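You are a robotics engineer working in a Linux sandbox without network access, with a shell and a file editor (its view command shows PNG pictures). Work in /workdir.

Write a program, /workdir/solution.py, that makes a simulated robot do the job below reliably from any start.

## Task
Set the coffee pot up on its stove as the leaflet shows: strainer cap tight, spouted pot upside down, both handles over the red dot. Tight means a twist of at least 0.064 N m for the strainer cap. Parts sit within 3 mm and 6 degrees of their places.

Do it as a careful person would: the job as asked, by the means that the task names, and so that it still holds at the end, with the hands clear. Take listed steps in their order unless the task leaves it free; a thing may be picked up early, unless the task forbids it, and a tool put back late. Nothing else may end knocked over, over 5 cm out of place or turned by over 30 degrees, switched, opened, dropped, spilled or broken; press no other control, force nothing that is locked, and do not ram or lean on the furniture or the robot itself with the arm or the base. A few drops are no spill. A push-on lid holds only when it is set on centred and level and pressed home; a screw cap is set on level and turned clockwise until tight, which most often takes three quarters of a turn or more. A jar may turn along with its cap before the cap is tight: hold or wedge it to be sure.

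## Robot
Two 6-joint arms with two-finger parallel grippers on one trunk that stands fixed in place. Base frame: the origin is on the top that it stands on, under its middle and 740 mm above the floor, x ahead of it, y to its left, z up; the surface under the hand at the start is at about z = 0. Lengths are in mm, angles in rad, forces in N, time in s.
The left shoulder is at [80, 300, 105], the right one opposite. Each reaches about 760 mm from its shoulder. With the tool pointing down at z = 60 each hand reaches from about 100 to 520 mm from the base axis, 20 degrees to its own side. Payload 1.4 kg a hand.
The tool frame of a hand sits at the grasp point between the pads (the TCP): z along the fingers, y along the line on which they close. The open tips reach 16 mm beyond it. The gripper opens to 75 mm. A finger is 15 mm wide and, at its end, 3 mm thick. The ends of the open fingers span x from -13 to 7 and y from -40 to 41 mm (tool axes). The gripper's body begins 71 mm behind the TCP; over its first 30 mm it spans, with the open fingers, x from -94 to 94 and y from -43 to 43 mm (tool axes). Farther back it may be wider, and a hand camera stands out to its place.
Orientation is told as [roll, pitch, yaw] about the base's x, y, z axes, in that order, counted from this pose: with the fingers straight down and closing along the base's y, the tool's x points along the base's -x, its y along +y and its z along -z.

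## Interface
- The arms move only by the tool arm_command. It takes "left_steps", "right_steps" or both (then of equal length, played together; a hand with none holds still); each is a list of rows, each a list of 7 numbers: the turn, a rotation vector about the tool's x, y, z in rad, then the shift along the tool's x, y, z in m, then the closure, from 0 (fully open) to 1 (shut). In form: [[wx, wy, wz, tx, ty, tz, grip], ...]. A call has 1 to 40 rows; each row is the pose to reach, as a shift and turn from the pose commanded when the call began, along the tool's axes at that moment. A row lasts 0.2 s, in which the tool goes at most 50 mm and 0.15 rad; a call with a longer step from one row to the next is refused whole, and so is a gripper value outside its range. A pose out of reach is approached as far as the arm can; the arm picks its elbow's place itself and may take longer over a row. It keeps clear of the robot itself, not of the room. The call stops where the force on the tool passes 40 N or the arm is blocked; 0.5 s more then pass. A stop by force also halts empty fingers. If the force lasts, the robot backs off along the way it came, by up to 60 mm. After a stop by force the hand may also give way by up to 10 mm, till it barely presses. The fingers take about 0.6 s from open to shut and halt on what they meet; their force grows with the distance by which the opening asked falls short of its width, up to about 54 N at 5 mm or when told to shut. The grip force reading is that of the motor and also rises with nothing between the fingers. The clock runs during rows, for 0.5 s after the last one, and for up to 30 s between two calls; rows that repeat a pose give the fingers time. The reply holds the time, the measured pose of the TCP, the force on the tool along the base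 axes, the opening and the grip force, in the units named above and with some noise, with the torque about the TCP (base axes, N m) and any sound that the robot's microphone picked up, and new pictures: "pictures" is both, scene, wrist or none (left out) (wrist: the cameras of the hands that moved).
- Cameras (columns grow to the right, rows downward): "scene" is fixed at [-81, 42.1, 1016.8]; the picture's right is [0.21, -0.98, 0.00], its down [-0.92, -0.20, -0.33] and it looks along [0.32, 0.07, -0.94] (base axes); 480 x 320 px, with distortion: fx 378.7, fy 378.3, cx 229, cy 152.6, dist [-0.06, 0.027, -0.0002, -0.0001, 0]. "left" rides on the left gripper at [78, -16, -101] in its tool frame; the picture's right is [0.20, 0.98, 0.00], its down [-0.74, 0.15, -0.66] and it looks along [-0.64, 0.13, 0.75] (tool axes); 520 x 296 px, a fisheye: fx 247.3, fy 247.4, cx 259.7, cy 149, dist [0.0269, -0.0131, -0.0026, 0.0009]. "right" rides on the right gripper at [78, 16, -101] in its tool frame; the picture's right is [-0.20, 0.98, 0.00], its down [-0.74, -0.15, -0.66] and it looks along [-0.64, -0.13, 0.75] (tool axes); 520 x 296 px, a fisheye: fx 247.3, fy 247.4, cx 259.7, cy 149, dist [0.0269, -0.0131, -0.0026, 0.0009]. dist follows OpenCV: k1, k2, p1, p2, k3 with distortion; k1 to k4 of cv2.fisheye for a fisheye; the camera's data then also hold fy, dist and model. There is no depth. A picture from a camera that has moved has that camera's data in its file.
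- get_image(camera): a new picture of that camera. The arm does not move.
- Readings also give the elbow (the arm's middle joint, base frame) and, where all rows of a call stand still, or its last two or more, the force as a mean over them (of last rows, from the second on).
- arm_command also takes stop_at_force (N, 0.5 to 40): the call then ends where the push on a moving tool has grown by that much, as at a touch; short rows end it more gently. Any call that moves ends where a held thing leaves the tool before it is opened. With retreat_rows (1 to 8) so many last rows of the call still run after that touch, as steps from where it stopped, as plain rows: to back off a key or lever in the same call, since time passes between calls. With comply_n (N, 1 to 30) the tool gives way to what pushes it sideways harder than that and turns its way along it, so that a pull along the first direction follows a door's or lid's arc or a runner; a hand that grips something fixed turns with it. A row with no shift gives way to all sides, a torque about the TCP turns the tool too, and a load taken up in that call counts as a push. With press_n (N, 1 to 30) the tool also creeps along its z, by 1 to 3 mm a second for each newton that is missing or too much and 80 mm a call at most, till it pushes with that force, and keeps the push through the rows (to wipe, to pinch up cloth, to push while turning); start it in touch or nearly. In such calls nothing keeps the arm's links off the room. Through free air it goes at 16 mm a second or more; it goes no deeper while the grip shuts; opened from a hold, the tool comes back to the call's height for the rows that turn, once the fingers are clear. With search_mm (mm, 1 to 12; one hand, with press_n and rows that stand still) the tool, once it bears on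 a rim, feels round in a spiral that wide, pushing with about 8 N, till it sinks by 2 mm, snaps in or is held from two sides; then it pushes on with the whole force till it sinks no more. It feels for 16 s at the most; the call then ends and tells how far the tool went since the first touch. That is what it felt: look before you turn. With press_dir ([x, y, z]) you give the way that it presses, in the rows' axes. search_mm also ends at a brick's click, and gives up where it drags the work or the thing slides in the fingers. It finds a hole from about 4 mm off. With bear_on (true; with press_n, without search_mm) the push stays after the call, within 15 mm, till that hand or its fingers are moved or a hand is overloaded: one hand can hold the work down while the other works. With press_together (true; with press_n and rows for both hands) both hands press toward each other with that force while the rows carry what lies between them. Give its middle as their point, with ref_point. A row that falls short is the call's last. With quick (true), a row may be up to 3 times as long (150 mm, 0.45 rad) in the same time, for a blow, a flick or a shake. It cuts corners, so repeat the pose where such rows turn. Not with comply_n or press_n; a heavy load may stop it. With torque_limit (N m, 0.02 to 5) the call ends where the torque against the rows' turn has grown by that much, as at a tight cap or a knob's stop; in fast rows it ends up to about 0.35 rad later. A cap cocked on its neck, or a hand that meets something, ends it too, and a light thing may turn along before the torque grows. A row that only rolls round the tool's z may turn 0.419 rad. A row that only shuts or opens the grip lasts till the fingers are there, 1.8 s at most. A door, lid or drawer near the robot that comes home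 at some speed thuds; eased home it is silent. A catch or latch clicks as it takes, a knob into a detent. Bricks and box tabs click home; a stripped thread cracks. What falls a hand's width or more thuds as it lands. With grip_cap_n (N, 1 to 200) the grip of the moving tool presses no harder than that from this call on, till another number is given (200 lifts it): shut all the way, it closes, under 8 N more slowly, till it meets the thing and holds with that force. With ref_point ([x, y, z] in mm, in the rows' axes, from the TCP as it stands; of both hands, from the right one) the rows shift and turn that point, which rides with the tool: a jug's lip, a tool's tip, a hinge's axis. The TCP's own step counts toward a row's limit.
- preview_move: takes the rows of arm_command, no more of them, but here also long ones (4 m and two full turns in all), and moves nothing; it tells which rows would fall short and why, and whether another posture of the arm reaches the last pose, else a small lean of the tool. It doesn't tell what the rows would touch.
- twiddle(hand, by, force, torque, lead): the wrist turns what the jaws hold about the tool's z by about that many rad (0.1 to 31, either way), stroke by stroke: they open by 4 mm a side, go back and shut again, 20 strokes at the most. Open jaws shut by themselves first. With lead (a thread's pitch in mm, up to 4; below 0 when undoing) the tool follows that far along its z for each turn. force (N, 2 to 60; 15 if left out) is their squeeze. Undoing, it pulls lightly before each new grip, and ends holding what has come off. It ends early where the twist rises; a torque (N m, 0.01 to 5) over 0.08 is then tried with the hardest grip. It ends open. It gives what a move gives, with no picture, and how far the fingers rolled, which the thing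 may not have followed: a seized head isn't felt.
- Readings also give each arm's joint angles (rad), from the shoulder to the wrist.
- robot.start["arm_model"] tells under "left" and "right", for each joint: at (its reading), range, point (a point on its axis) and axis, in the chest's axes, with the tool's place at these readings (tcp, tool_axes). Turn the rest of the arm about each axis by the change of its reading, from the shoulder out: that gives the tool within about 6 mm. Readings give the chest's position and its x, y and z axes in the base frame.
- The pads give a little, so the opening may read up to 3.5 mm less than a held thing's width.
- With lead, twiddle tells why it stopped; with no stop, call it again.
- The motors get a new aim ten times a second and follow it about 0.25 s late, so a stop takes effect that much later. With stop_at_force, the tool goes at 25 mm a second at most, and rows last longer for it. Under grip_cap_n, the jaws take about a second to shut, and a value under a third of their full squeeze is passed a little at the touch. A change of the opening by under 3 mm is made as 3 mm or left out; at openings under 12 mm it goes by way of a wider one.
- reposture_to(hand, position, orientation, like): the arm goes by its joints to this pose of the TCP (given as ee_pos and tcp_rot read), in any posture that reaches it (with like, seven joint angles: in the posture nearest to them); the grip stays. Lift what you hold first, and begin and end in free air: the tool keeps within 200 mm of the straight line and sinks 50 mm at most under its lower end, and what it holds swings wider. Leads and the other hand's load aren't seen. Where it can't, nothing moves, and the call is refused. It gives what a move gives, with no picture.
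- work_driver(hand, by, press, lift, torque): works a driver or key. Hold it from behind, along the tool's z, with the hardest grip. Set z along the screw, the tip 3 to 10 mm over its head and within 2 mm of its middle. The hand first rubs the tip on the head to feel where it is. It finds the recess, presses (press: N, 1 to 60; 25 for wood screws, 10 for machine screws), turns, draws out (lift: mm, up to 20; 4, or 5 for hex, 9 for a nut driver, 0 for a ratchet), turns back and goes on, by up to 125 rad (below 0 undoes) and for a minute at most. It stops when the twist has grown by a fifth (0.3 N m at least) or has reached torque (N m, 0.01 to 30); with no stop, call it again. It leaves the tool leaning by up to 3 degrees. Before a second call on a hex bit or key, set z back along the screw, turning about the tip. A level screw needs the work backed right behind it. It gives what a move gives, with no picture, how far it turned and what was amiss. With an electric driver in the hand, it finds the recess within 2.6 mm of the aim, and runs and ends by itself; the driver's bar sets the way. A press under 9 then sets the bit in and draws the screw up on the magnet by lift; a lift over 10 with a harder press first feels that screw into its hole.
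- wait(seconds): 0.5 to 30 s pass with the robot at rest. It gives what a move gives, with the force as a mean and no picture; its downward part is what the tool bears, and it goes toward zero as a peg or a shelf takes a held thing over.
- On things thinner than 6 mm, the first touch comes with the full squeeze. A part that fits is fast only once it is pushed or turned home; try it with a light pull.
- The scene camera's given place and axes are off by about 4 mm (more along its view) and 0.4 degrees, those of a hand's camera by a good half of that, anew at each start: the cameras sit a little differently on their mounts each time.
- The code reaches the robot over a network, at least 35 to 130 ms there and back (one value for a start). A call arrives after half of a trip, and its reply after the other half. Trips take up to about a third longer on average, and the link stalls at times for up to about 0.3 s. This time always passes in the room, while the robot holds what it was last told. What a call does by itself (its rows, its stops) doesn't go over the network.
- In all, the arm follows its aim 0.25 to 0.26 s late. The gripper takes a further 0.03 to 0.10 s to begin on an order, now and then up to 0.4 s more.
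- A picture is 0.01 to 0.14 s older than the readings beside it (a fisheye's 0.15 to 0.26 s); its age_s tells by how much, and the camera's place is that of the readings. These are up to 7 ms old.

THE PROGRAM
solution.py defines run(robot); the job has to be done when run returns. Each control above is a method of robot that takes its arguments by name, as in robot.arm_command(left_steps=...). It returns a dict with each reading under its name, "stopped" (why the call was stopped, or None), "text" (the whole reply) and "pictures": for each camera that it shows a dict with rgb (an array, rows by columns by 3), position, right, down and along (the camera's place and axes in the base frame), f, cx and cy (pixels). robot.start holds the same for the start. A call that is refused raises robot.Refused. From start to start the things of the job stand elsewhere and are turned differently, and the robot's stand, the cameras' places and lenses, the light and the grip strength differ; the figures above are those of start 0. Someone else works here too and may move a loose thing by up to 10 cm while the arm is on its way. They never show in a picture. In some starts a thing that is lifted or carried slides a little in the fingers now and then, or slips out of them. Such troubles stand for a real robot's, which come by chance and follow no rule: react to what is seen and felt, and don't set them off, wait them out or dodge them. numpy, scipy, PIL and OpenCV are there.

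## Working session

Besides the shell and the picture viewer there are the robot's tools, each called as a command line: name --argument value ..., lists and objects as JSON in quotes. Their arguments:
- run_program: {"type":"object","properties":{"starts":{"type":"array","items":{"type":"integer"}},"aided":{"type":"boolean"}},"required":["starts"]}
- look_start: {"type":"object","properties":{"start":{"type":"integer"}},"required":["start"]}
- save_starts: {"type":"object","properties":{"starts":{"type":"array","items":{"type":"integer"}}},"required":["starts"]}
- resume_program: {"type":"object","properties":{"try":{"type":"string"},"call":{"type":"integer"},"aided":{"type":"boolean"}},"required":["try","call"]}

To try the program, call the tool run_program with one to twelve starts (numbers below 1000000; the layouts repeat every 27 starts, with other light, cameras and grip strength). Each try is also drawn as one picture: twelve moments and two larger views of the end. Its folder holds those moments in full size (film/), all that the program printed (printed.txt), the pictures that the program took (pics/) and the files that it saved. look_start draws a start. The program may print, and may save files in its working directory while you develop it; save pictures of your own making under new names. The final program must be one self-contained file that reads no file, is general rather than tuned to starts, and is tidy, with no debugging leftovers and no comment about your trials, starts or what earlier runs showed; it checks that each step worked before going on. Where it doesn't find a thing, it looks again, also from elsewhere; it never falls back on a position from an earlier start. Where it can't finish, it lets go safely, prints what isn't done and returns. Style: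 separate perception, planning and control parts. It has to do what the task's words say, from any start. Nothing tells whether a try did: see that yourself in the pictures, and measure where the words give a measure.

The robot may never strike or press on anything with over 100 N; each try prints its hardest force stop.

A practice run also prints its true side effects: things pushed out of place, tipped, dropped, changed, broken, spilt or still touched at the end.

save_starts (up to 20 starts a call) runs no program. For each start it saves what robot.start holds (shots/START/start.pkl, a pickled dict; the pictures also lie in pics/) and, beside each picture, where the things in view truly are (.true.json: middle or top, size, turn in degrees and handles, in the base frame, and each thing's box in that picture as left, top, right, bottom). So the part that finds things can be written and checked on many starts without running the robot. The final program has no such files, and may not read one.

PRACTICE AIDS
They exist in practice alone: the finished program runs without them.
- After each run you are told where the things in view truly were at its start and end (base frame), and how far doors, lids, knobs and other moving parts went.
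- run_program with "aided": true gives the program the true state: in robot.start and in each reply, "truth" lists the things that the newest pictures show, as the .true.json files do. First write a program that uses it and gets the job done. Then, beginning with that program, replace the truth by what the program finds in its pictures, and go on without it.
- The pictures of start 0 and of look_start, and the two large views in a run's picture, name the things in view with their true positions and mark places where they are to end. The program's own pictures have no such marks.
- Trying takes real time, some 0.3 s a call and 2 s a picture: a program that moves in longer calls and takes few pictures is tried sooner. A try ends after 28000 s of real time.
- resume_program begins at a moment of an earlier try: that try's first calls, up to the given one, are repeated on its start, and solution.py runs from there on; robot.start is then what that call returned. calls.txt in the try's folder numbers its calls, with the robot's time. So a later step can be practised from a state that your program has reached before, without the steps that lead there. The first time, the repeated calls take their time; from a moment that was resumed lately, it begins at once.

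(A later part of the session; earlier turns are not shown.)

View /workdir/v/all0.png

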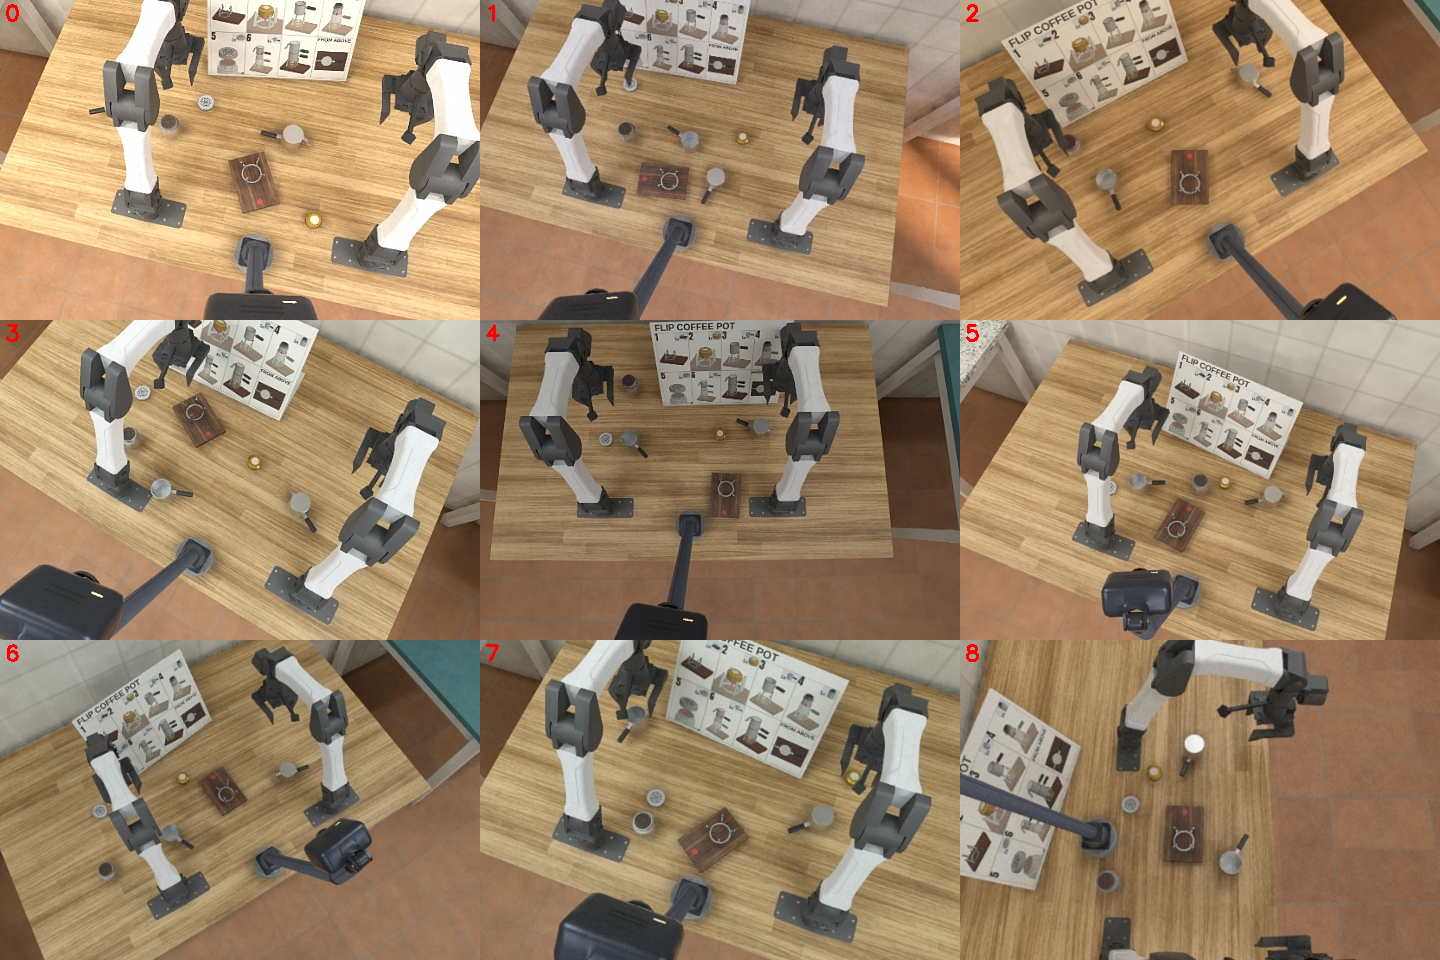

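View /workdir/v/all1.png

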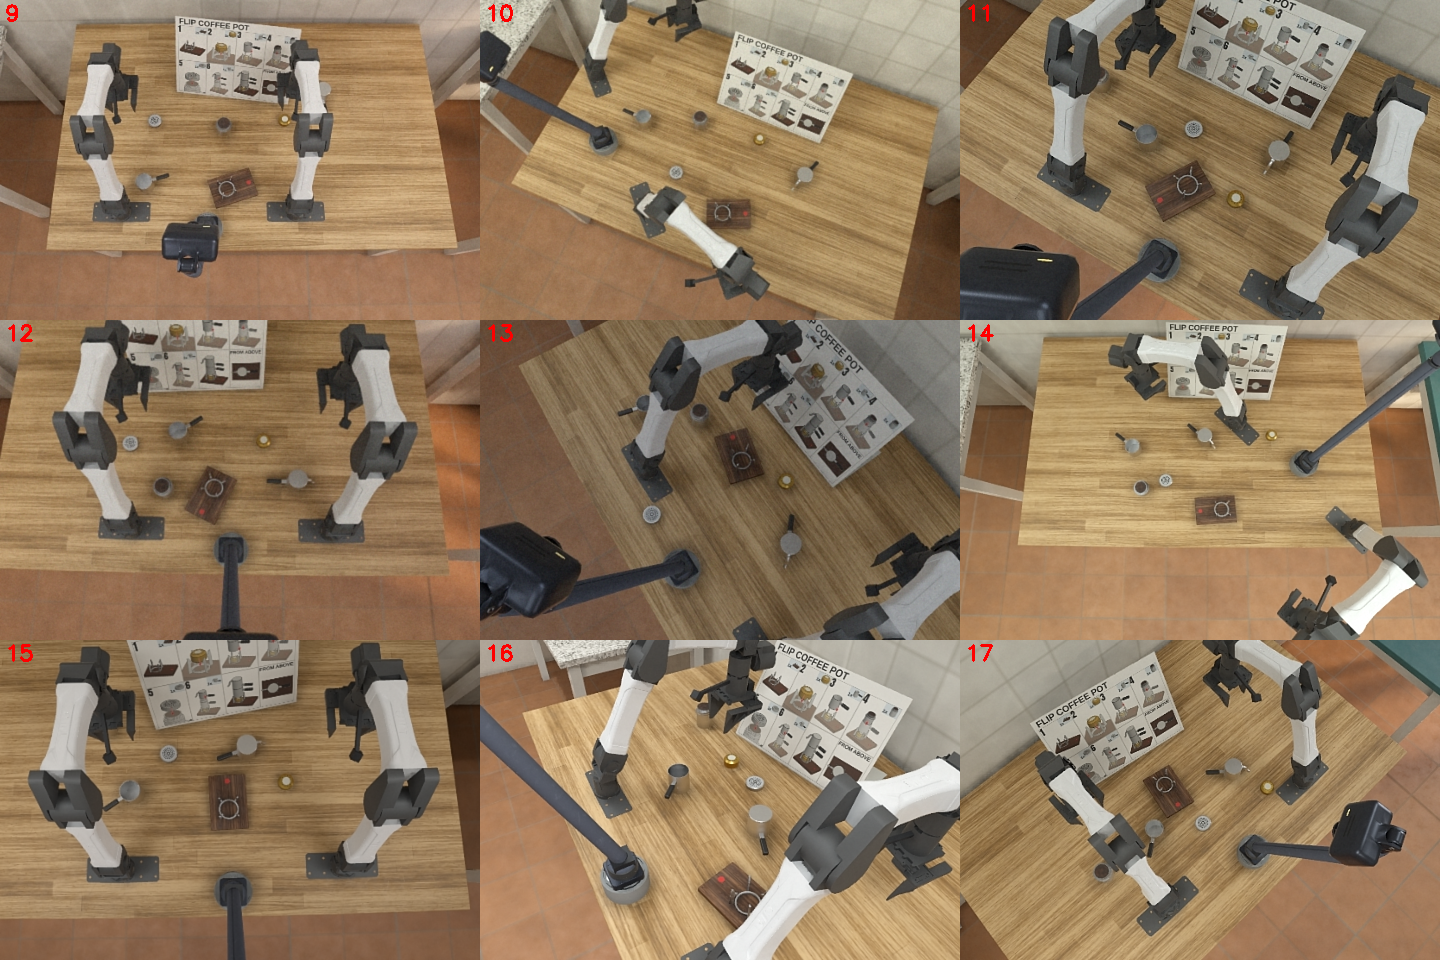

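View /workdir/v/all2.png

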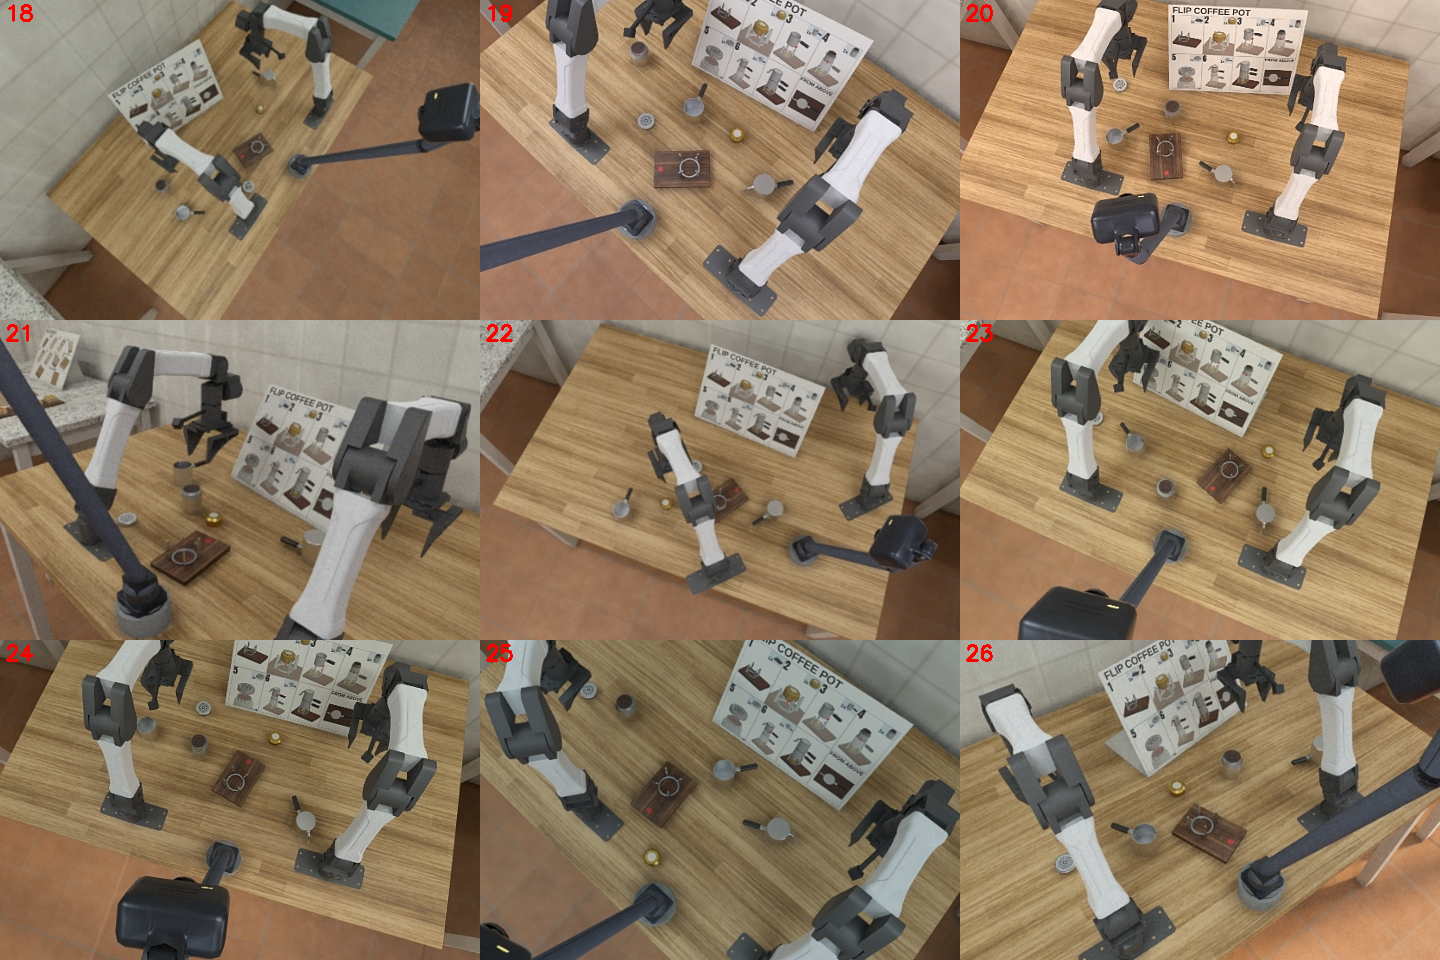

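```bash
cd /workdir; cat > kin.py <<'EOF'
import numpy as np
from scipy.spatial.transform import Rotation as Rot
DOWN=np.diag([-1.,1.,-1.])
def rpy2R(r): return Rot.from_euler('xyz',r).as_matrix()@DOWN
def R2rpy(R): return Rot.from_matrix(R@DOWN.T).as_euler('xyz')
def rv(v): return Rot.from_rotvec(v).as_matrix()
class Chain:
    def __init__(s,start,hand):
        m=start['arm_model'][hand]
        s.at=np.array(m['at']); s.rng=np.array(m['range'])
        c=np.array(start['chest position'])
        s.pt=np.array(m['point'])+c; s.ax=np.array(m['axis'])
        s.tcp=np.array(m['tcp'])+c; s.R=np.array(m['tool_axes']).T
        u,_,v=np.linalg.svd(s.R); s.R=u@v
        s.idx=[0,1,3,4,5,6]
    def fk(s,q):
        R=np.eye(3); t=np.zeros(3); P=[];A=[]
        for i in s.idx:
            a=s.ax[i]/np.linalg.norm(s.ax[i])
            P.append(R@s.pt[i]+t);A.append(R@a)
            r=rv(a*(q[i]-s.at[i])); t=t+R@(s.pt[i]-r@s.pt[i]); R=R@r
        return R@s.tcp+t,R@s.R,np.array(P),np.array(A)
    def ik(s,p,R,q0=None):
        q=np.array(s.at if q0 is None else q0,float)
        for it in range(60):
            pp,RR,P,A=s.fk(q)
            e=np.r_[p-pp,200*Rot.from_matrix(R@RR.T).as_rotvec()]
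            if np.linalg.norm(e)<0.05: break
            J=np.vstack([np.cross(A,pp-P).T,200*A.T])
            d=np.linalg.solve(J.T@J+100*np.eye(6),J.T@e)
            d*=min(1,0.4/np.abs(d).max())
            q[s.idx]+=d; q=np.clip(q,s.rng[:,0],s.rng[:,1])
        return q,np.linalg.norm(e)
EOF
python3 -c "
import pickle,numpy as np
from kin import *
np.set_printoptions(precision=3,suppress=True,linewidth=150)
for i in [0,8,10,14,22]:
  s=pickle.load(open(f'shots/{i}/start.pkl','rb'))
  for h in ['left','right']:
    c=Chain(s,h)
    print(i,h,s[h+'_ee_pos'],s[h+'_tcp_rot'],c.at,s['chest position'],np.abs(rpy2R(s[h+'_tcp_rot'])-c.R).max())
s=pickle.load(open(f'shots/0/start.pkl','rb'))
c=Chain(s,'left')
p,R,P,A=c.fk([0,0,0,np.pi/2,np.pi/2,np.pi/2,0]);print(p,R,P,A,sep='\n')
for pitch in [0,-0.2,-0.4,-0.6,-0.8,-1.2]:
  print('pitch',pitch)
  for r in range(100,700,50):
    zs=[z for z in range(0,500,10) if c.ik(np.array([60+r,300,z]),rpy2R([0,pitch,0]))[1]<0.5]
    print('  ',r,(min(zs),max(zs)) if zs else None,end='')
  print()
"
```

```text
0 left [397.7, 295.0, 118.2] [-0.007, 0.014, 0.002] [0.009 0.443 0.    1.311 1.401 1.563 0.011] [0.1, -0.0, 105.1] 0.0009010882509275266
0 right [395.0, -295.7, 125.3] [0.007, 0.035, -0.005] [0.008 0.454 0.    1.271 1.452 1.563 0.013] [0.1, -0.0, 105.1] 0.0006751850960194858
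8 left [396.5, 295.0, 113.5] [-0.009, 0.016, 0.002] [0.009 0.44  0.    1.335 1.383 1.562 0.01 ] [0.1, -0.0, 105.1] 0.0009724215696110098
8 right [398.1, -295.1, 119.6] [0.007, 0.024, -0.004] [0.009 0.457 0.    1.287 1.422 1.564 0.012] [0.1, -0.0, 105.1] 0.0013841333141483992
10 left [397.9, 295.2, 111.2] [-0.011, 0.012, 0.002] [0.008 0.441 0.    1.342 1.371 1.561 0.01 ] [-0.3, 0.0, 104.9] 0.0013132518391762438
10 right [189.9, -629.4, 116.2] [-0.012, -0.002, -0.003] [-1.083  0.38   0.     1.406  1.344  1.576 -1.079] [-0.3, 0.0, 104.9] 0.001140535960966847
14 left [398.6, 295.5, 117.4] [-0.005, 0.011, 0.005] [0.009 0.443 0.    1.314 1.395 1.565 0.013] [0.2, 0.1, 104.9] 0.0007274912034311021
14 right [187.9, -628.6, 117.1] [-0.011, 0.007, -0.005] [-1.084  0.378  0.     1.406  1.351  1.582 -1.078] [0.2, 0.1, 104.9] 0.0008421640896749266
22 left [396.8, 295.3, 112.8] [-0.009, 0.018, 0.004] [0.009 0.441 0.    1.336 1.382 1.563 0.012] [-0.1, 0.0, 105.0] 0.0011435365532437083
22 right [379.4, -405.0, 119.1] [0.015, 0.025, 0.0] [-0.285  0.443  0.     1.308  1.418  1.562 -0.285] [-0.1, 0.0, 105.0] 0.0009050752999949906
[281.106 299.966 188.816]
[[-1.  0.  0.]
 [ 0.  1.  0.]
 [-0.  0. -1.]]
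[[ 60.1   300.     64.2  ]
 [ 80.101 299.988 105.1  ]
 [ 80.022 299.963 369.151]
 [325.113 299.936 429.13 ]
 [364.598 299.999 355.147]
 [325.064 300.    319.818]]
[[ 0.  0. -1.]
 [ 0.  1.  0.]
 [ 0.  1.  0.]
 [ 0.  1.  0.]
 [ 1. -0.  0.]
 [-0. -0.  1.]]
pitch 0
   100 (0, 150)   150 (0, 170)   200 (0, 170)   250 (0, 170)   300 (0, 160)   350 (0, 140)   400 (0, 110)   450 (0, 50)   500 None   550 None   600 None   650 None
pitch -0.2
   100 (0, 170)   150 (0, 200)   200 (0, 210)   250 (0, 220)   300 (0, 220)   350 (0, 200)   400 (0, 180)   450 (0, 140)   500 (0, 60)   550 None   600 None   650 None
pitch -0.4
   100 (0, 200)   150 (0, 240)   200 (0, 260)   250 (0, 270)   300 (0, 270)   350 (0, 260)   400 (0, 240)   450 (0, 210)   500 (0, 150)   550 (0, 60)   600 None   650 None
pitch -0.6
   100 (0, 240)   150 (0, 280)   200 (0, 310)   250 (0, 320)   300 (0, 320)   350 (0, 320)   400 (0, 300)   450 (0, 270)   500 (0, 230)   550 (0, 160)   600 (0, 70)   650 None
pitch -0.8
   100 (70, 290)   150 (0, 330)   200 (0, 360)   250 (0, 370)   300 (0, 380)   350 (0, 370)   400 (0, 360)   450 (0, 330)   500 (0, 290)   550 (0, 240)   600 (0, 180)   650 (0, 70)
pitch -1.2
   100 (200, 420)   150 (160, 460)   200 (80, 480)   250 (60, 480)   300 (30, 480)   350 (0, 470)   400 (0, 460)   450 (0, 440)   500 (0, 410)   550 (0, 380)   600 (0, 330)   650 (0, 270)
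```

```bash
cd /workdir; cat > solution.py <<'EOF'
import numpy as np, pickle
from scipy.spatial.transform import Rotation as Rot
DOWN=np.diag([-1.,1.,-1.])
def rpy2R(r): return Rot.from_euler('xyz',r).as_matrix()@DOWN
def R2rpy(R): return Rot.from_matrix(R@DOWN.T).as_euler('xyz')
def run(robot):
    print([m for m in dir(robot) if not m.startswith('_')])
    print(robot.start.get('truth'))
    def go(h,p,r):
        try:
            o=robot.reposture_to(hand=h,position=list(map(float,p)),orientation=list(map(float,r)))
            print(p,r,'\n',o['text'])
        except robot.Refused as e:
            print('refused',p,r,e); return
        o=robot.get_image(camera=h)
        print(o.keys(), o['text'], o.get('truth'))
    go('left',[400,250,220],[0,-1.0,0])
    go('left',[470,150,210],[0,-1.0,0])
    go('left',[480,50,210],[0,-1.0,0])
    go('left',[470,-40,210],[0,-1.0,-0.2])
    go('left',[450,-40,130],[0,-0.9,-0.2])
    go('left',[450,50,130],[0,-0.9,0])
    go('left',[440,150,130],[0,-0.9,0])
    go('left',[350,150,160],[0,-0.2,0])
    go('left',[260,37,140],[0,-0.2,0])
    go('left',[190,37,130],[0,0.0,-0.8])
EOF
```

```text
(no output)
```

run_program --starts '[0]' --aided true

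```text
start 0: the program ran to its end; ended at 11 s after 20 calls; force stops 0; side effects: none; picture: runs/004_start0/film.png
truly, at the start (base frame, mm): spirit stove middle [192.0, 37.0, 34.0], turned -153.0 degrees; brass burner middle [121.0, -139.0, 12.0], turned -110.0 degrees; water boiler middle [306.0, 482.0, 30.0], turned 114.0 degrees; coffee basket middle [293.0, 298.0, 34.0], turned 109.0 degrees; spouted pot middle [334.0, -28.0, 30.0], turned 87.0 degrees; strainer cap middle [400.0, 223.0, 6.0], turned 168.0 degrees; leaflet middle [624.0, 47.0, 133.0], turned -81.0 degrees
truly, at the end (base frame, mm): spirit stove middle [192.0, 37.0, 34.0], turned -153.0 degrees; brass burner middle [121.0, -139.0, 12.0], turned -110.0 degrees; water boiler middle [306.0, 482.0, 30.0], turned 114.0 degrees; coffee basket middle [293.0, 298.0, 34.0], turned 109.0 degrees; spouted pot middle [334.0, -28.0, 30.0], turned 87.0 degrees; strainer cap middle [400.0, 223.0, 6.0], turned 168.0 degrees; leaflet middle [624.0, 47.0, 133.0], turned -81.0 degrees
 'foot_top_z': [0.0, 24.0]}, {'name': 'water boiler', 'centre': [306.0, 482.0, 30.0], 'size': [116.0, 56.0, 60.0], 'yaw': 114.0, 'tilt': 0, 'foot_top_z': [0.0, 60.0]}, {'name': 'coffee basket', 'centre': [293.0, 298.0, 34.0], 'size': [56.0, 56.0, 68.0], 'yaw': 109.0, 'tilt': 0, 'foot_top_z': [0.0, 68.0]}, {'name': 'spouted pot', 'centre': [334.0, -28.0, 30.0], 'size': [147.0, 56.0, 60.0], 'yaw': 87.0, 'tilt': 0, 'foot_top_z': [0.0, 60.0]}, {'name': 'strainer cap', 'centre': [400.0, 223.0, 6.0], 'size': [51.0, 51.0, 13.0], 'yaw': 168.0, 'tilt': 0, 'foot_top_z': [0.0, 13.0]}, {'name': 'leaflet', 'centre': [624.0, 47.0, 133.0], 'size': [420.0, 193.0, 265.0], 'yaw': -81.0, 'tilt': 0, 'foot_top_z':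 [0.0, 265.0]}]
[190, 37, 130] [0, 0.0, -0.8] 
 time_s: 11.2
left_ee_pos: [192.4, 35.9, 133.8]
left_tcp_rot: [0.002, -0.019, -0.792]
left_wrist_force: [-0.9, 1.4, 0.6]
left_wrist_torque: [-0.02, -0.04, 0.09]
left_gripper_width: 75.0
left_gripper_force: 0.1
left_joint angles: [1.068, 0.236, 0.0, 1.524, 1.365, 1.578, 0.276]
left_elbow: [99.0, 228.8, 361.9]
right_ee_pos: [394.6, -295.5, 125.2]
right_tcp_rot: [0.007, 0.035, -0.005]
right_wrist_force: [0.1, 0.2, 0.2]
right_wrist_torque: [0.02, -0.02, 0.01]
right_gripper_width: 75.0
right_gripper_force: 0.0
right_joint angles: [0.009, 0.454, 0.0, 1.271, 1.452, 1.564, 0.012]
right_elbow: [196.0, -299.2, 341.9]
chest position: [0.1, -0.0, 105.1]
chest axes: [[1.0, 0.0, 0.0], [0.0, 1.0, 0.0], [0.0, 0.0, 1.0]]
dict_keys(['stopped', 'text', 'taken', 'truth', 'pictures']) taken [{'name': 'spirit stove', 'centre': [192.0, 37.0, 34.0], 'size': [153.0, 104.0, 67.0], 'yaw': -153.0, 'tilt': 0, 'foot_top_z': [0.0, 67.0]}, {'name': 'brass burner', 'centre': [121.0, -139.0, 12.0], 'size': [44.0, 44.0, 24.0], 'yaw': -110.0, 'tilt': 0, 'foot_top_z': [0.0, 24.0]}, {'name': 'water boiler', 'centre': [306.0, 482.0, 30.0], 'size': [116.0, 56.0, 60.0], 'yaw': 114.0, 'tilt': 0, 'foot_top_z': [0.0, 60.0]}, {'name': 'coffee basket', 'centre': [293.0, 298.0, 34.0], 'size': [56.0, 56.0, 68.0], 'yaw': 109.0, 'tilt': 0, 'foot_top_z': [0.0, 68.0]}, {'name': 'spouted pot', 'centre': [334.0, -28.0, 30.0], 'size': [147.0, 56.0, 60.0], 'yaw': 87.0, 'tilt': 0, 'foot_top_z': [0.0, 60.0]}, {'name': 'strainer cap', 'centre': [400.0, 223.0, 6.0], 'size': [51.0, 51.0, 13.0], 'yaw': 168.0, 'tilt': 0, 'foot_top_z': [0.0, 13.0]}, {'name': 'leaflet', 'centre': [624.0, 47.0, 133.0], 'size': [420.0, 193.0, 265.0], 'yaw': -81.0, 'tilt': 0, 'foot_top_z': [0.0, 265.0]}]
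```

```bash
cd /workdir; ls runs/004_start0 runs/004_start0/*/; cat runs/004_start0/calls.txt | cut -c1-200 | head; grep -E "^\[|left_ee|left_tcp|refused|time_s" runs/004_start0/printed.txt | cut -c1-250; python3 -c "
import cv2,glob,numpy as np
fs=sorted(glob.glob('runs/004_start0/pics/*left.png'));print(fs)
ims=[cv2.imread(f)[::-1,::-1] for f in fs[-10:]]
ims=[cv2.resize(i,None,fx=1.5,fy=1.5,interpolation=cv2.INTER_CUBIC) for i in ims]
cv2.imwrite('v/a.png',np.vstack([np.hstack(ims[i:i+2]) for i in range(0,6,2)]))
cv2.imwrite('v/b.png',np.vstack([np.hstack(ims[i:i+2]) for i in range(6,10,2)]))
"
```

```text
runs/004_start0:
calls.txt
film
film.png
pics
printed.txt
solution.py

runs/004_start0/film/:
00_0s.png
01_0s.png
02_6s.png
03_6s.png
04_6s.png
05_6s.png
06_11s.png
07_11s.png
08_11s.png
09_11s.png
10_11s.png
11_11s.png

runs/004_start0/pics/:
000_left.json
000_left.png
000_right.json
000_right.png
000_scene.json
000_scene.png
002_left.json
002_left.png
004_left.json
004_left.png
006_left.json
006_left.png
008_left.json
008_left.png
011_left.json
011_left.png
013_left.json
013_left.png
015_left.json
015_left.png
017_left.json
017_left.png
019_left.json
019_left.png
022_left.json
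022_left.png
1 1.3 s reposture_to
2 1.4 s get_image
3 2.5 s reposture_to
4 2.5 s get_image
5 3.5 s reposture_to
6 3.6 s get_image
7 4.6 s reposture_to
8 4.7 s get_image
9 5.6 s reposture_to
10 5.7 s get_image
['Refused', 'start']
[{'name': 'spirit stove', 'centre': [192.0, 37.0, 34.0], 'size': [153.0, 104.0, 67.0], 'yaw': -153.0, 'tilt': 0, 'foot_top_z': [0.0, 67.0]}, {'name': 'brass burner', 'centre': [121.0, -139.0, 12.0], 'size': [44.0, 44.0, 24.0], 'yaw': -110.0, 'tilt': 
[400, 250, 220] [0, -1.0, 0] 
 time_s: 1.3
left_ee_pos: [401.0, 250.9, 221.8]
left_tcp_rot: [0.009, -0.998, -0.007]
[470, 150, 210] [0, -1.0, 0] 
 time_s: 2.5
left_ee_pos: [467.0, 152.2, 208.2]
left_tcp_rot: [0.011, -0.995, -0.011]
[480, 50, 210] [0, -1.0, 0] 
 time_s: 3.5
left_ee_pos: [479.0, 51.6, 211.6]
left_tcp_rot: [-0.004, -1.003, -0.002]
[470, -40, 210] [0, -1.0, -0.2] 
 time_s: 4.6
left_ee_pos: [470.4, -37.0, 212.8]
left_tcp_rot: [-0.021, -1.009, -0.171]
[450, -40, 130] [0, -0.9, -0.2] 
 time_s: 5.6
left_ee_pos: [452.6, -37.5, 138.9]
left_tcp_rot: [0.001, -0.909, -0.195]
[450, 50, 130] [0, -0.9, 0] 
 time_s: 6.6
left_ee_pos: [450.5, 47.8, 128.2]
left_tcp_rot: [0.005, -0.892, -0.015]
[440, 150, 130] [0, -0.9, 0] 
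 time_s: 7.7
left_ee_pos: [441.8, 148.2, 129.7]
left_tcp_rot: [0.002, -0.895, 0.003]
[350, 150, 160] [0, -0.2, 0] 
 time_s: 9.0
left_ee_pos: [348.9, 150.2, 159.9]
left_tcp_rot: [0.004, -0.206, -0.01]
[260, 37, 140] [0, -0.2, 0] 
 time_s: 10.1
left_ee_pos: [260.9, 35.6, 144.0]
left_tcp_rot: [-0.016, -0.204, -0.004]
[190, 37, 130] [0, 0.0, -0.8] 
 time_s: 11.2
left_ee_pos: [192.4, 35.9, 133.8]
left_tcp_rot: [0.002, -0.019, -0.792]
['runs/004_start0/pics/000_left.png', 'runs/004_start0/pics/002_left.png', 'runs/004_start0/pics/004_left.png', 'runs/004_start0/pics/006_left.png', 'runs/004_start0/pics/008_left.png', 'runs/004_start0/pics/011_left.png', 'runs/004_start0/pics/013_left.png', 'runs/004_start0/pics/015_left.png', 'runs/004_start0/pics/017_left.png', 'runs/004_start0/pics/019_left.png', 'runs/004_start0/pics/022_left.png']
```

View /workdir/v/a.png

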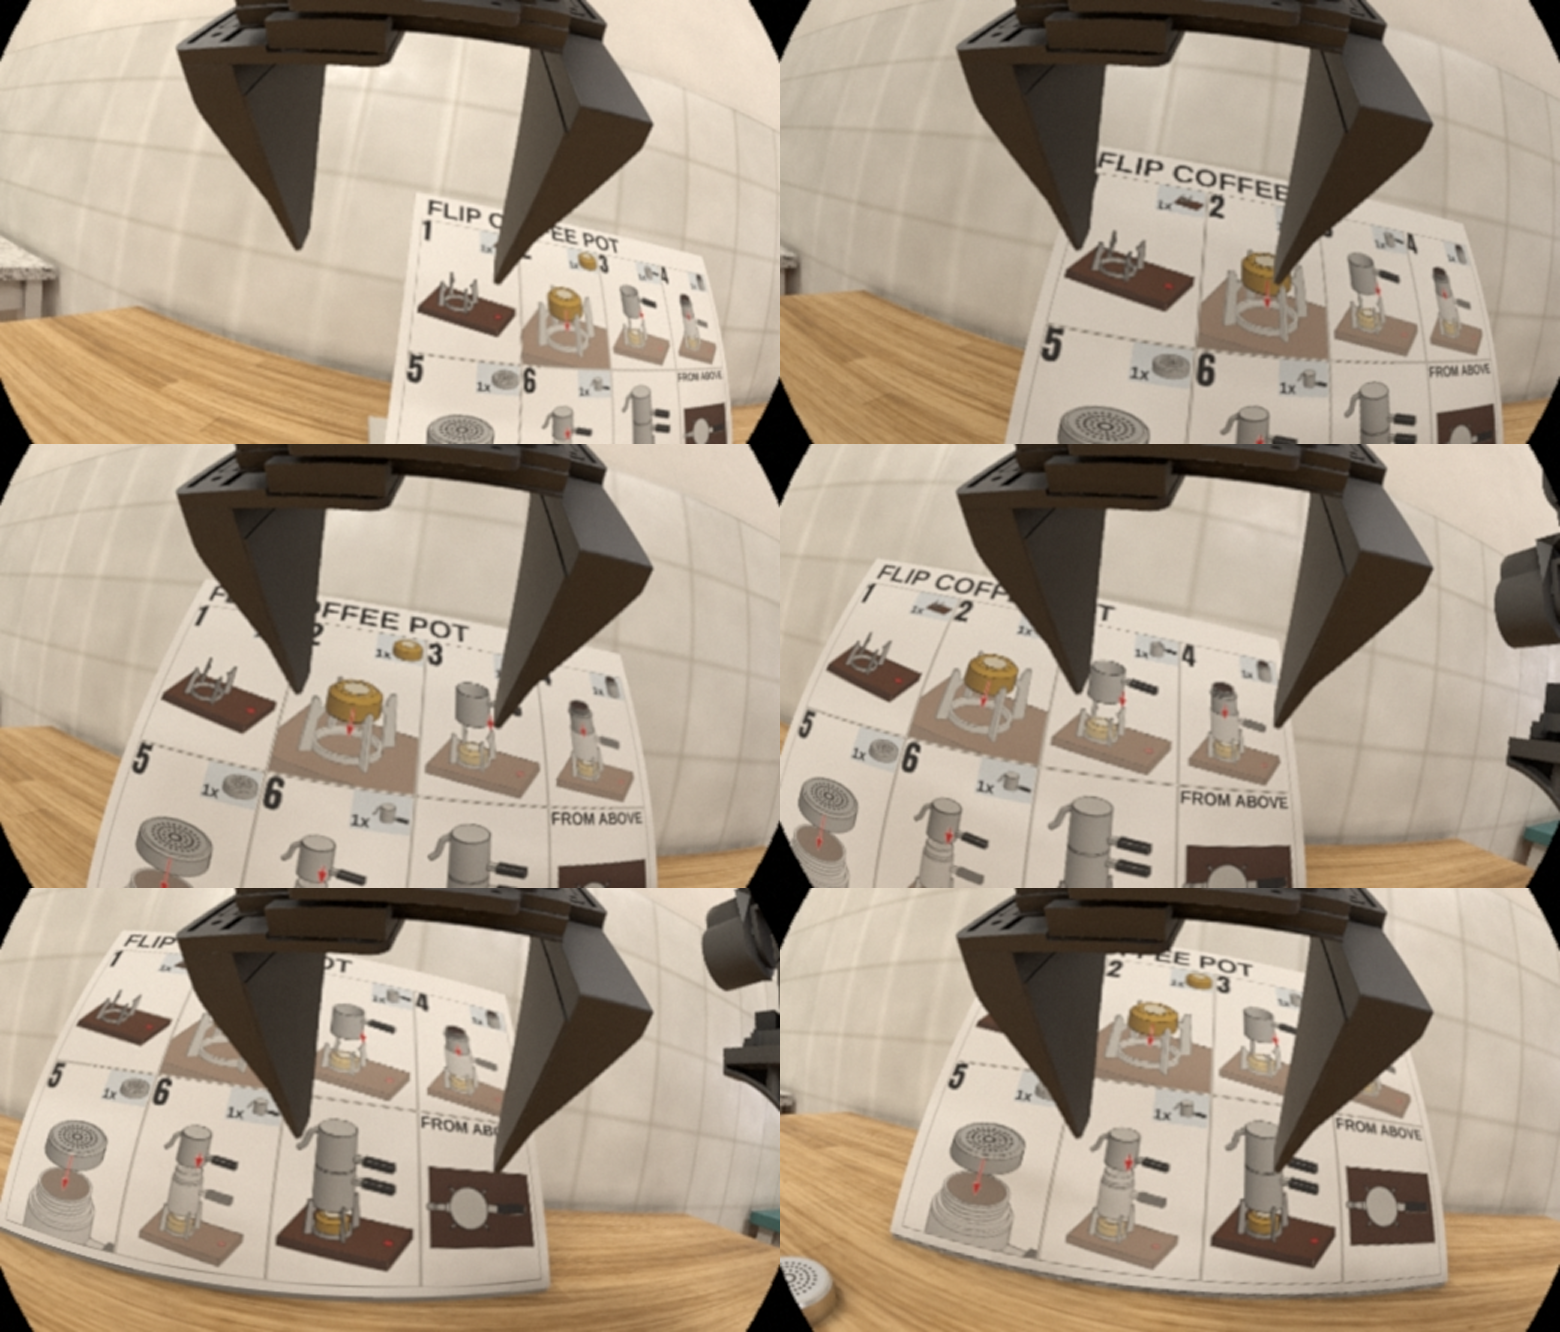

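View /workdir/v/b.png

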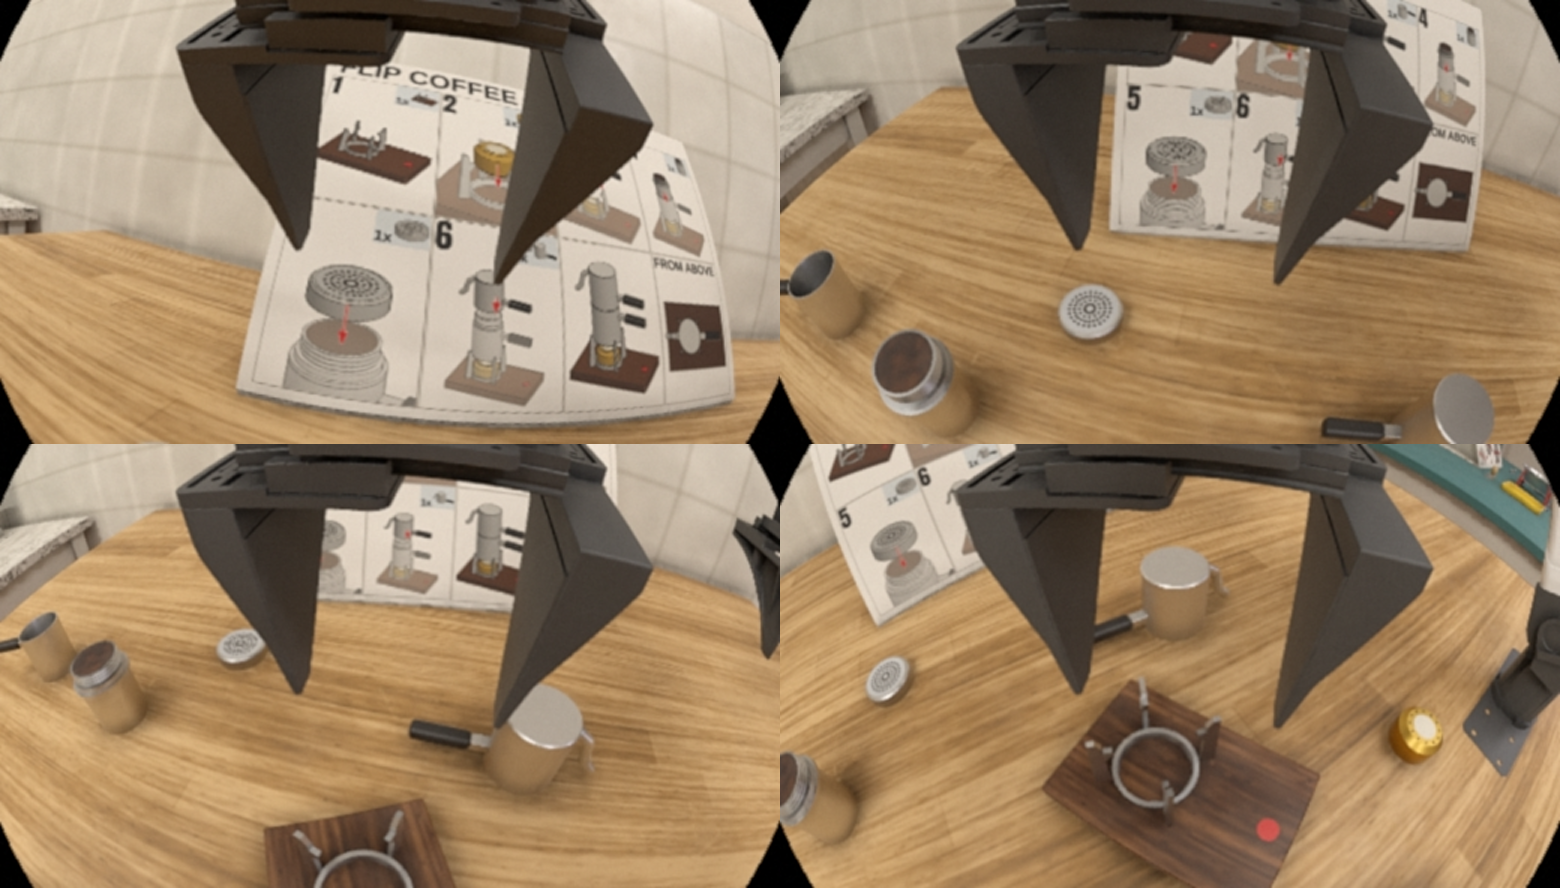

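```bash
cd /workdir; which gcc g++ cc clang; pip list 2>/dev/null | head -50; python3 -c "
import pickle,cv2,numpy as np
for i in range(27):
    s=pickle.load(open(f'shots/{i}/start.pkl','rb'))
    o=[]
    for c in ['left','right']:
        p=s['pictures'][c]
        g=cv2.cvtColor(p['rgb'],cv2.COLOR_RGB2GRAY).astype(float)
        a=np.abs(cv2.Sobel(g,-1,1,0,ksize=1)); b=np.abs(cv2.Sobel(cv2.GaussianBlur(g,(0,0),2),-1,1,0,ksize=1))
        o+=[round(np.percentile(a[130:230,150:370],99.5)/np.percentile(b[130:230,150:370],99.5),2),int(np.median(g)),p['f'],p['cx'],p['cy'],p['dist'].tolist(),p['rgb'].shape[:2]]
    print(i,o)
"
```

```text
0 [np.float64(2.02), 164, 247.3, 259.7, 149.0, [0.0269, -0.0131, -0.0026, 0.0009], (296, 520), np.float64(2.35), 141, 247.3, 259.7, 149.0, [0.0269, -0.0131, -0.0026, 0.0009], (296, 520)]
1 [np.float64(1.89), 147, 247.3, 259.7, 149.0, [0.0269, -0.0131, -0.0026, 0.0009], (296, 520), np.float64(2.26), 172, 247.3, 259.7, 149.0, [0.0269, -0.0131, -0.0026, 0.0009], (296, 520)]
2 [np.float64(2.15), 128, 247.3, 259.7, 149.0, [0.0269, -0.0131, -0.0026, 0.0009], (296, 520), np.float64(2.16), 120, 247.3, 259.7, 149.0, [0.0269, -0.0131, -0.0026, 0.0009], (296, 520)]
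3 [np.float64(2.27), 134, 247.3, 259.7, 149.0, [0.0269, -0.0131, -0.0026, 0.0009], (296, 520), np.float64(2.34), 171, 247.3, 259.7, 149.0, [0.0269, -0.0131, -0.0026, 0.0009], (296, 520)]
4 [np.float64(2.31), 127, 247.3, 259.7, 149.0, [0.0269, -0.0131, -0.0026, 0.0009], (296, 520), np.float64(2.06), 126, 247.3, 259.7, 149.0, [0.0269, -0.0131, -0.0026, 0.0009], (296, 520)]
5 [np.float64(2.1), 174, 247.3, 259.7, 149.0, [0.0269, -0.0131, -0.0026, 0.0009], (296, 520), np.float64(1.77), 155, 247.3, 259.7, 149.0, [0.0269, -0.0131, -0.0026, 0.0009], (296, 520)]
6 [np.float64(2.26), 134, 247.3, 259.7, 149.0, [0.0269, -0.0131, -0.0026, 0.0009], (296, 520), np.float64(2.21), 149, 247.3, 259.7, 149.0, [0.0269, -0.0131, -0.0026, 0.0009], (296, 520)]
7 [np.float64(1.91), 131, 247.3, 259.7, 149.0, [0.0269, -0.0131, -0.0026, 0.0009], (296, 520), np.float64(1.77), 136, 247.3, 259.7, 149.0, [0.0269, -0.0131, -0.0026, 0.0009], (296, 520)]
8 [np.float64(2.08), 161, 247.3, 259.7, 149.0, [0.0269, -0.0131, -0.0026, 0.0009], (296, 520), np.float64(2.07), 112, 247.3, 259.7, 149.0, [0.0269, -0.0131, -0.0026, 0.0009], (296, 520)]
9 [np.float64(2.07), 146, 247.3, 259.7, 149.0, [0.0269, -0.0131, -0.0026, 0.0009], (296, 520), np.float64(2.15), 153, 247.3, 259.7, 149.0, [0.0269, -0.0131, -0.0026, 0.0009], (296, 520)]
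10 [np.float64(1.57), 133, 247.3, 259.7, 149.0, [0.0269, -0.0131, -0.0026, 0.0009], (296, 520), np.float64(2.02), 136, 247.3, 259.7, 149.0, [0.0269, -0.0131, -0.0026, 0.0009], (296, 520)]
11 [np.float64(2.39), 129, 247.3, 259.7, 149.0, [0.0269, -0.0131, -0.0026, 0.0009], (296, 520), np.float64(2.46), 117, 247.3, 259.7, 149.0, [0.0269, -0.0131, -0.0026, 0.0009], (296, 520)]
12 [np.float64(2.31), 129, 247.3, 259.7, 149.0, [0.0269, -0.0131, -0.0026, 0.0009], (296, 520), np.float64(2.57), 116, 247.3, 259.7, 149.0, [0.0269, -0.0131, -0.0026, 0.0009], (296, 520)]
13 [np.float64(2.11), 146, 247.3, 259.7, 149.0, [0.0269, -0.0131, -0.0026, 0.0009], (296, 520), np.float64(2.09), 142, 247.3, 259.7, 149.0, [0.0269, -0.0131, -0.0026, 0.0009], (296, 520)]
14 [np.float64(2.19), 143, 247.3, 259.7, 149.0, [0.0269, -0.0131, -0.0026, 0.0009], (296, 520), np.float64(2.54), 135, 247.3, 259.7, 149.0, [0.0269, -0.0131, -0.0026, 0.0009], (296, 520)]
15 [np.float64(2.08), 120, 247.3, 259.7, 149.0, [0.0269, -0.0131, -0.0026, 0.0009], (296, 520), np.float64(2.42), 120, 247.3, 259.7, 149.0, [0.0269, -0.0131, -0.0026, 0.0009], (296, 520)]
16 [np.float64(2.05), 132, 247.3, 259.7, 149.0, [0.0269, -0.0131, -0.0026, 0.0009], (296, 520), np.float64(2.04), 146, 247.3, 259.7, 149.0, [0.0269, -0.0131, -0.0026, 0.0009], (296, 520)]
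17 [np.float64(2.12), 116, 247.3, 259.7, 149.0, [0.0269, -0.0131, -0.0026, 0.0009], (296, 520), np.float64(1.92), 133, 247.3, 259.7, 149.0, [0.0269, -0.0131, -0.0026, 0.0009], (296, 520)]
18 [np.float64(2.5), 132, 247.3, 259.7, 149.0, [0.0269, -0.0131, -0.0026, 0.0009], (296, 520), np.float64(2.07), 120, 247.3, 259.7, 149.0, [0.0269, -0.0131, -0.0026, 0.0009], (296, 520)]
19 [np.float64(2.56), 130, 247.3, 259.7, 149.0, [0.0269, -0.0131, -0.0026, 0.0009], (296, 520), np.float64(1.77), 141, 247.3, 259.7, 149.0, [0.0269, -0.0131, -0.0026, 0.0009], (296, 520)]
20 [np.float64(2.04), 131, 247.3, 259.7, 149.0, [0.0269, -0.0131, -0.0026, 0.0009], (296, 520), np.float64(1.86), 123, 247.3, 259.7, 149.0, [0.0269, -0.0131, -0.0026, 0.0009], (296, 520)]
21 [np.float64(2.37), 122, 247.3, 259.7, 149.0, [0.0269, -0.0131, -0.0026, 0.0009], (296, 520), np.float64(2.09), 121, 247.3, 259.7, 149.0, [0.0269, -0.0131, -0.0026, 0.0009], (296, 520)]
22 [np.float64(2.13), 139, 247.3, 259.7, 149.0, [0.0269, -0.0131, -0.0026, 0.0009], (296, 520), np.float64(1.88), 117, 247.3, 259.7, 149.0, [0.0269, -0.0131, -0.0026, 0.0009], (296, 520)]
23 [np.float64(2.37), 124, 247.3, 259.7, 149.0, [0.0269, -0.0131, -0.0026, 0.0009], (296, 520), np.float64(2.11), 124, 247.3, 259.7, 149.0, [0.0269, -0.0131, -0.0026, 0.0009], (296, 520)]
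24 [np.float64(2.46), 119, 247.3, 259.7, 149.0, [0.0269, -0.0131, -0.0026, 0.0009], (296, 520), np.float64(2.27), 118, 247.3, 259.7, 149.0, [0.0269, -0.0131, -0.0026, 0.0009], (296, 520)]
25 [np.float64(1.92), 104, 247.3, 259.7, 149.0, [0.0269, -0.0131, -0.0026, 0.0009], (296, 520), np.float64(2.48), 121, 247.3, 259.7, 149.0, [0.0269, -0.0131, -0.0026, 0.0009], (296, 520)]
26 [np.float64(2.65), 142, 247.3, 259.7, 149.0, [0.0269, -0.0131, -0.0026, 0.0009], (296, 520), np.float64(2.45), 146, 247.3, 259.7, 149.0, [0.0269, -0.0131, -0.0026, 0.0009], (296, 520)]which: no gcc in (/usr/local/sbin:/usr/local/bin:/usr/sbin:/usr/bin:/sbin:/bin)
which: no g++ in (/usr/local/sbin:/usr/local/bin:/usr/sbin:/usr/bin:/sbin:/bin)
which: no cc in (/usr/local/sbin:/usr/local/bin:/usr/sbin:/usr/bin:/sbin:/bin)
which: no clang in (/usr/local/sbin:/usr/local/bin:/usr/sbin:/usr/bin:/sbin:/bin)
```

```bash
cd /workdir; cat runs/004_start0/pics/022_left.json; echo; cat > survey_head.py <<'EOF'
import numpy as np, pickle, cv2
EOF
cat survey_head.py kin.py > solution.py; cat >> solution.py <<'EOF'
CAMP={'left':np.array([78,-16,-101.]),'right':np.array([78,16,-101.])}
def things(robot): return {t['name']:t for t in robot.start['truth']}
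def run(robot):
    T=things(robot); log=[]
    ch={h:Chain(robot.start,h) for h in ['left','right']}
    cur={h:np.array(robot.start[h+'_ee_pos']) for h in ch}
    def go(h,p,R,pic=None):
        try:
            o=robot.reposture_to(hand=h,position=list(map(float,p)),orientation=list(map(float,R2rpy(R))))
        except robot.Refused as e:
            print('refused',p,e); return
        if o['stopped']: print(o['text'])
        if pic:
            o=robot.wait(seconds=0.5)
            g=robot.get_image(camera=h)
            log.append(dict(hand=h,name=pic,pic=g['pictures'][h],q=o[h+'_joint angles'],p=o[h+'_ee_pos'],r=o[h+'_tcp_rot'],cp=p,cR=R))
    def axis(n):
        t=T[n]; c=np.array(t['centre'][:2]); a=np.radians(t['yaw']); u=np.array([np.cos(a),np.sin(a)])
        return c+u*{'water boiler':-30,'spouted pot':-14.5,'spirit stove':-20}.get(n,0)
    H={n:t['foot_top_z'][1] for n,t in T.items()}
    for h,names in [('left',['strainer cap','water boiler','spirit stove']),('right',['spouted pot','coffee basket','brass burner','spirit stove'])]:
        base=np.array([60,300 if h=='left' else -300])
        for n in names:
            c=axis(n); d=c-base; az=np.arctan2(d[1],d[0])
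            for pitch,daz,back,dz in [(0,0,0,25),(0,0.9,0,25),(0,-0.9,0,25),(0,1.7,0,25),(0,-1.7,0,25),(-0.3,0,10,25),(-0.6,0,35,18),(-0.9,0,50,18),(-0.7,0.6,40,18),(-0.7,-0.6,40,18)]:
                a=az+daz; u=np.array([np.cos(a),np.sin(a)])
                z=max(H[n]+dz, 85 if pitch<-0.5 else 0)
                p=np.r_[c-u*back+u*(20 if pitch==0 else 0),z]; R=rpy2R([0,pitch,a])
                if ch[h].ik(p,R)[1]>0.5: print('no',n,pitch,daz); continue
                go(h,np.r_[p[:2],max(z,110)],R)
                go(h,p,R,n)
                go(h,np.r_[p[:2],max(z,110)],R)
        go(h,[300,base[1],150],DOWN)
    pickle.dump(dict(log=log,truth=T,start=robot.start),open('log.pkl','wb'))
EOF
```

```text
{"position": [124.6, 81.6, 232.0], "right": [0.5547, 0.832, -0.0032], "down": [0.6185, -0.4097, 0.6706], "along": [0.5565, -0.374, -0.7419], "f": 247.3, "cx": 259.7, "cy": 149.0, "fy": 247.4, "dist": [0.0269, -0.0131, -0.0026, 0.0009], "model": "fisheye", "age_s": 0.192}
```

run_program --starts '[26]' --aided true

```text
start 26: the program ran to its end; ended at 282 s after 340 calls; force stops 0; side effects: none; picture: runs/005_start26/film.png
truly, at the start (base frame, mm): spirit stove middle [181.0, 5.0, 34.0], turned -157.0 degrees; brass burner middle [338.0, -4.0, 12.0], turned 36.0 degrees; water boiler middle [262.0, 167.0, 30.0], turned 33.0 degrees; coffee basket middle [308.0, -159.0, 34.0], turned 118.0 degrees; spouted pot middle [217.0, -384.0, 30.0], turned 78.0 degrees; strainer cap middle [299.0, 330.0, 6.0], turned 154.0 degrees; leaflet middle [554.0, -151.0, 133.0], turned -79.0 degrees
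truly, at the end (base frame, mm): spirit stove middle [181.0, 5.0, 34.0], turned -157.0 degrees; brass burner middle [338.0, -4.0, 12.0], turned 36.0 degrees; water boiler middle [262.0, 167.0, 30.0], turned 33.0 degrees; coffee basket middle [308.0, -159.0, 34.0], turned 118.0 degrees; spouted pot middle [217.0, -384.0, 30.0], turned 78.0 degrees; strainer cap middle [253.0, 300.0, 6.0], turned 153.0 degrees; leaflet middle [554.0, -151.0, 133.0], turned -79.0 degrees
refused [264.27251435 325.64090138  85.        ] it found no way there; nothing moved
refused [249.38930622 323.77271626 110.        ] it found no way there; nothing moved
refused [249.38930622 323.77271626  85.        ] it found no way there; nothing moved
refused [249.38930622 323.77271626 110.        ] it found no way there; nothing moved
refused [210.09941093 173.2428385   85.        ] it found no way there; nothing moved
refused [198.63920863 182.9208426  110.        ] it found no way there; nothing moved
refused [198.63920863 182.9208426   85.        ] it found no way there; nothing moved
refused [198.63920863 182.9208426  110.        ] it found no way there; nothing moved
refused [ 184.47385099 -379.36624543  110.        ] it found no way there; nothing moved
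refused [ 184.47385099 -379.36624543   85.        ] it found no way there; nothing moved
refused [ 184.47385099 -379.36624543  110.        ] it found no way there; nothing moved
refused [ 171.82609549 -371.30186196  110.        ] it found no way there; nothing moved
refused [ 171.82609549 -371.30186196   85.        ] it found no way there; nothing moved
refused [ 171.82609549 -371.30186196  110.        ] it found no way there; nothing moved
refused [351.69192349  10.57845091 110.        ] it found no way there; nothing moved
refused [351.69192349  10.57845091 110.        ] it found no way there; nothing moved
```

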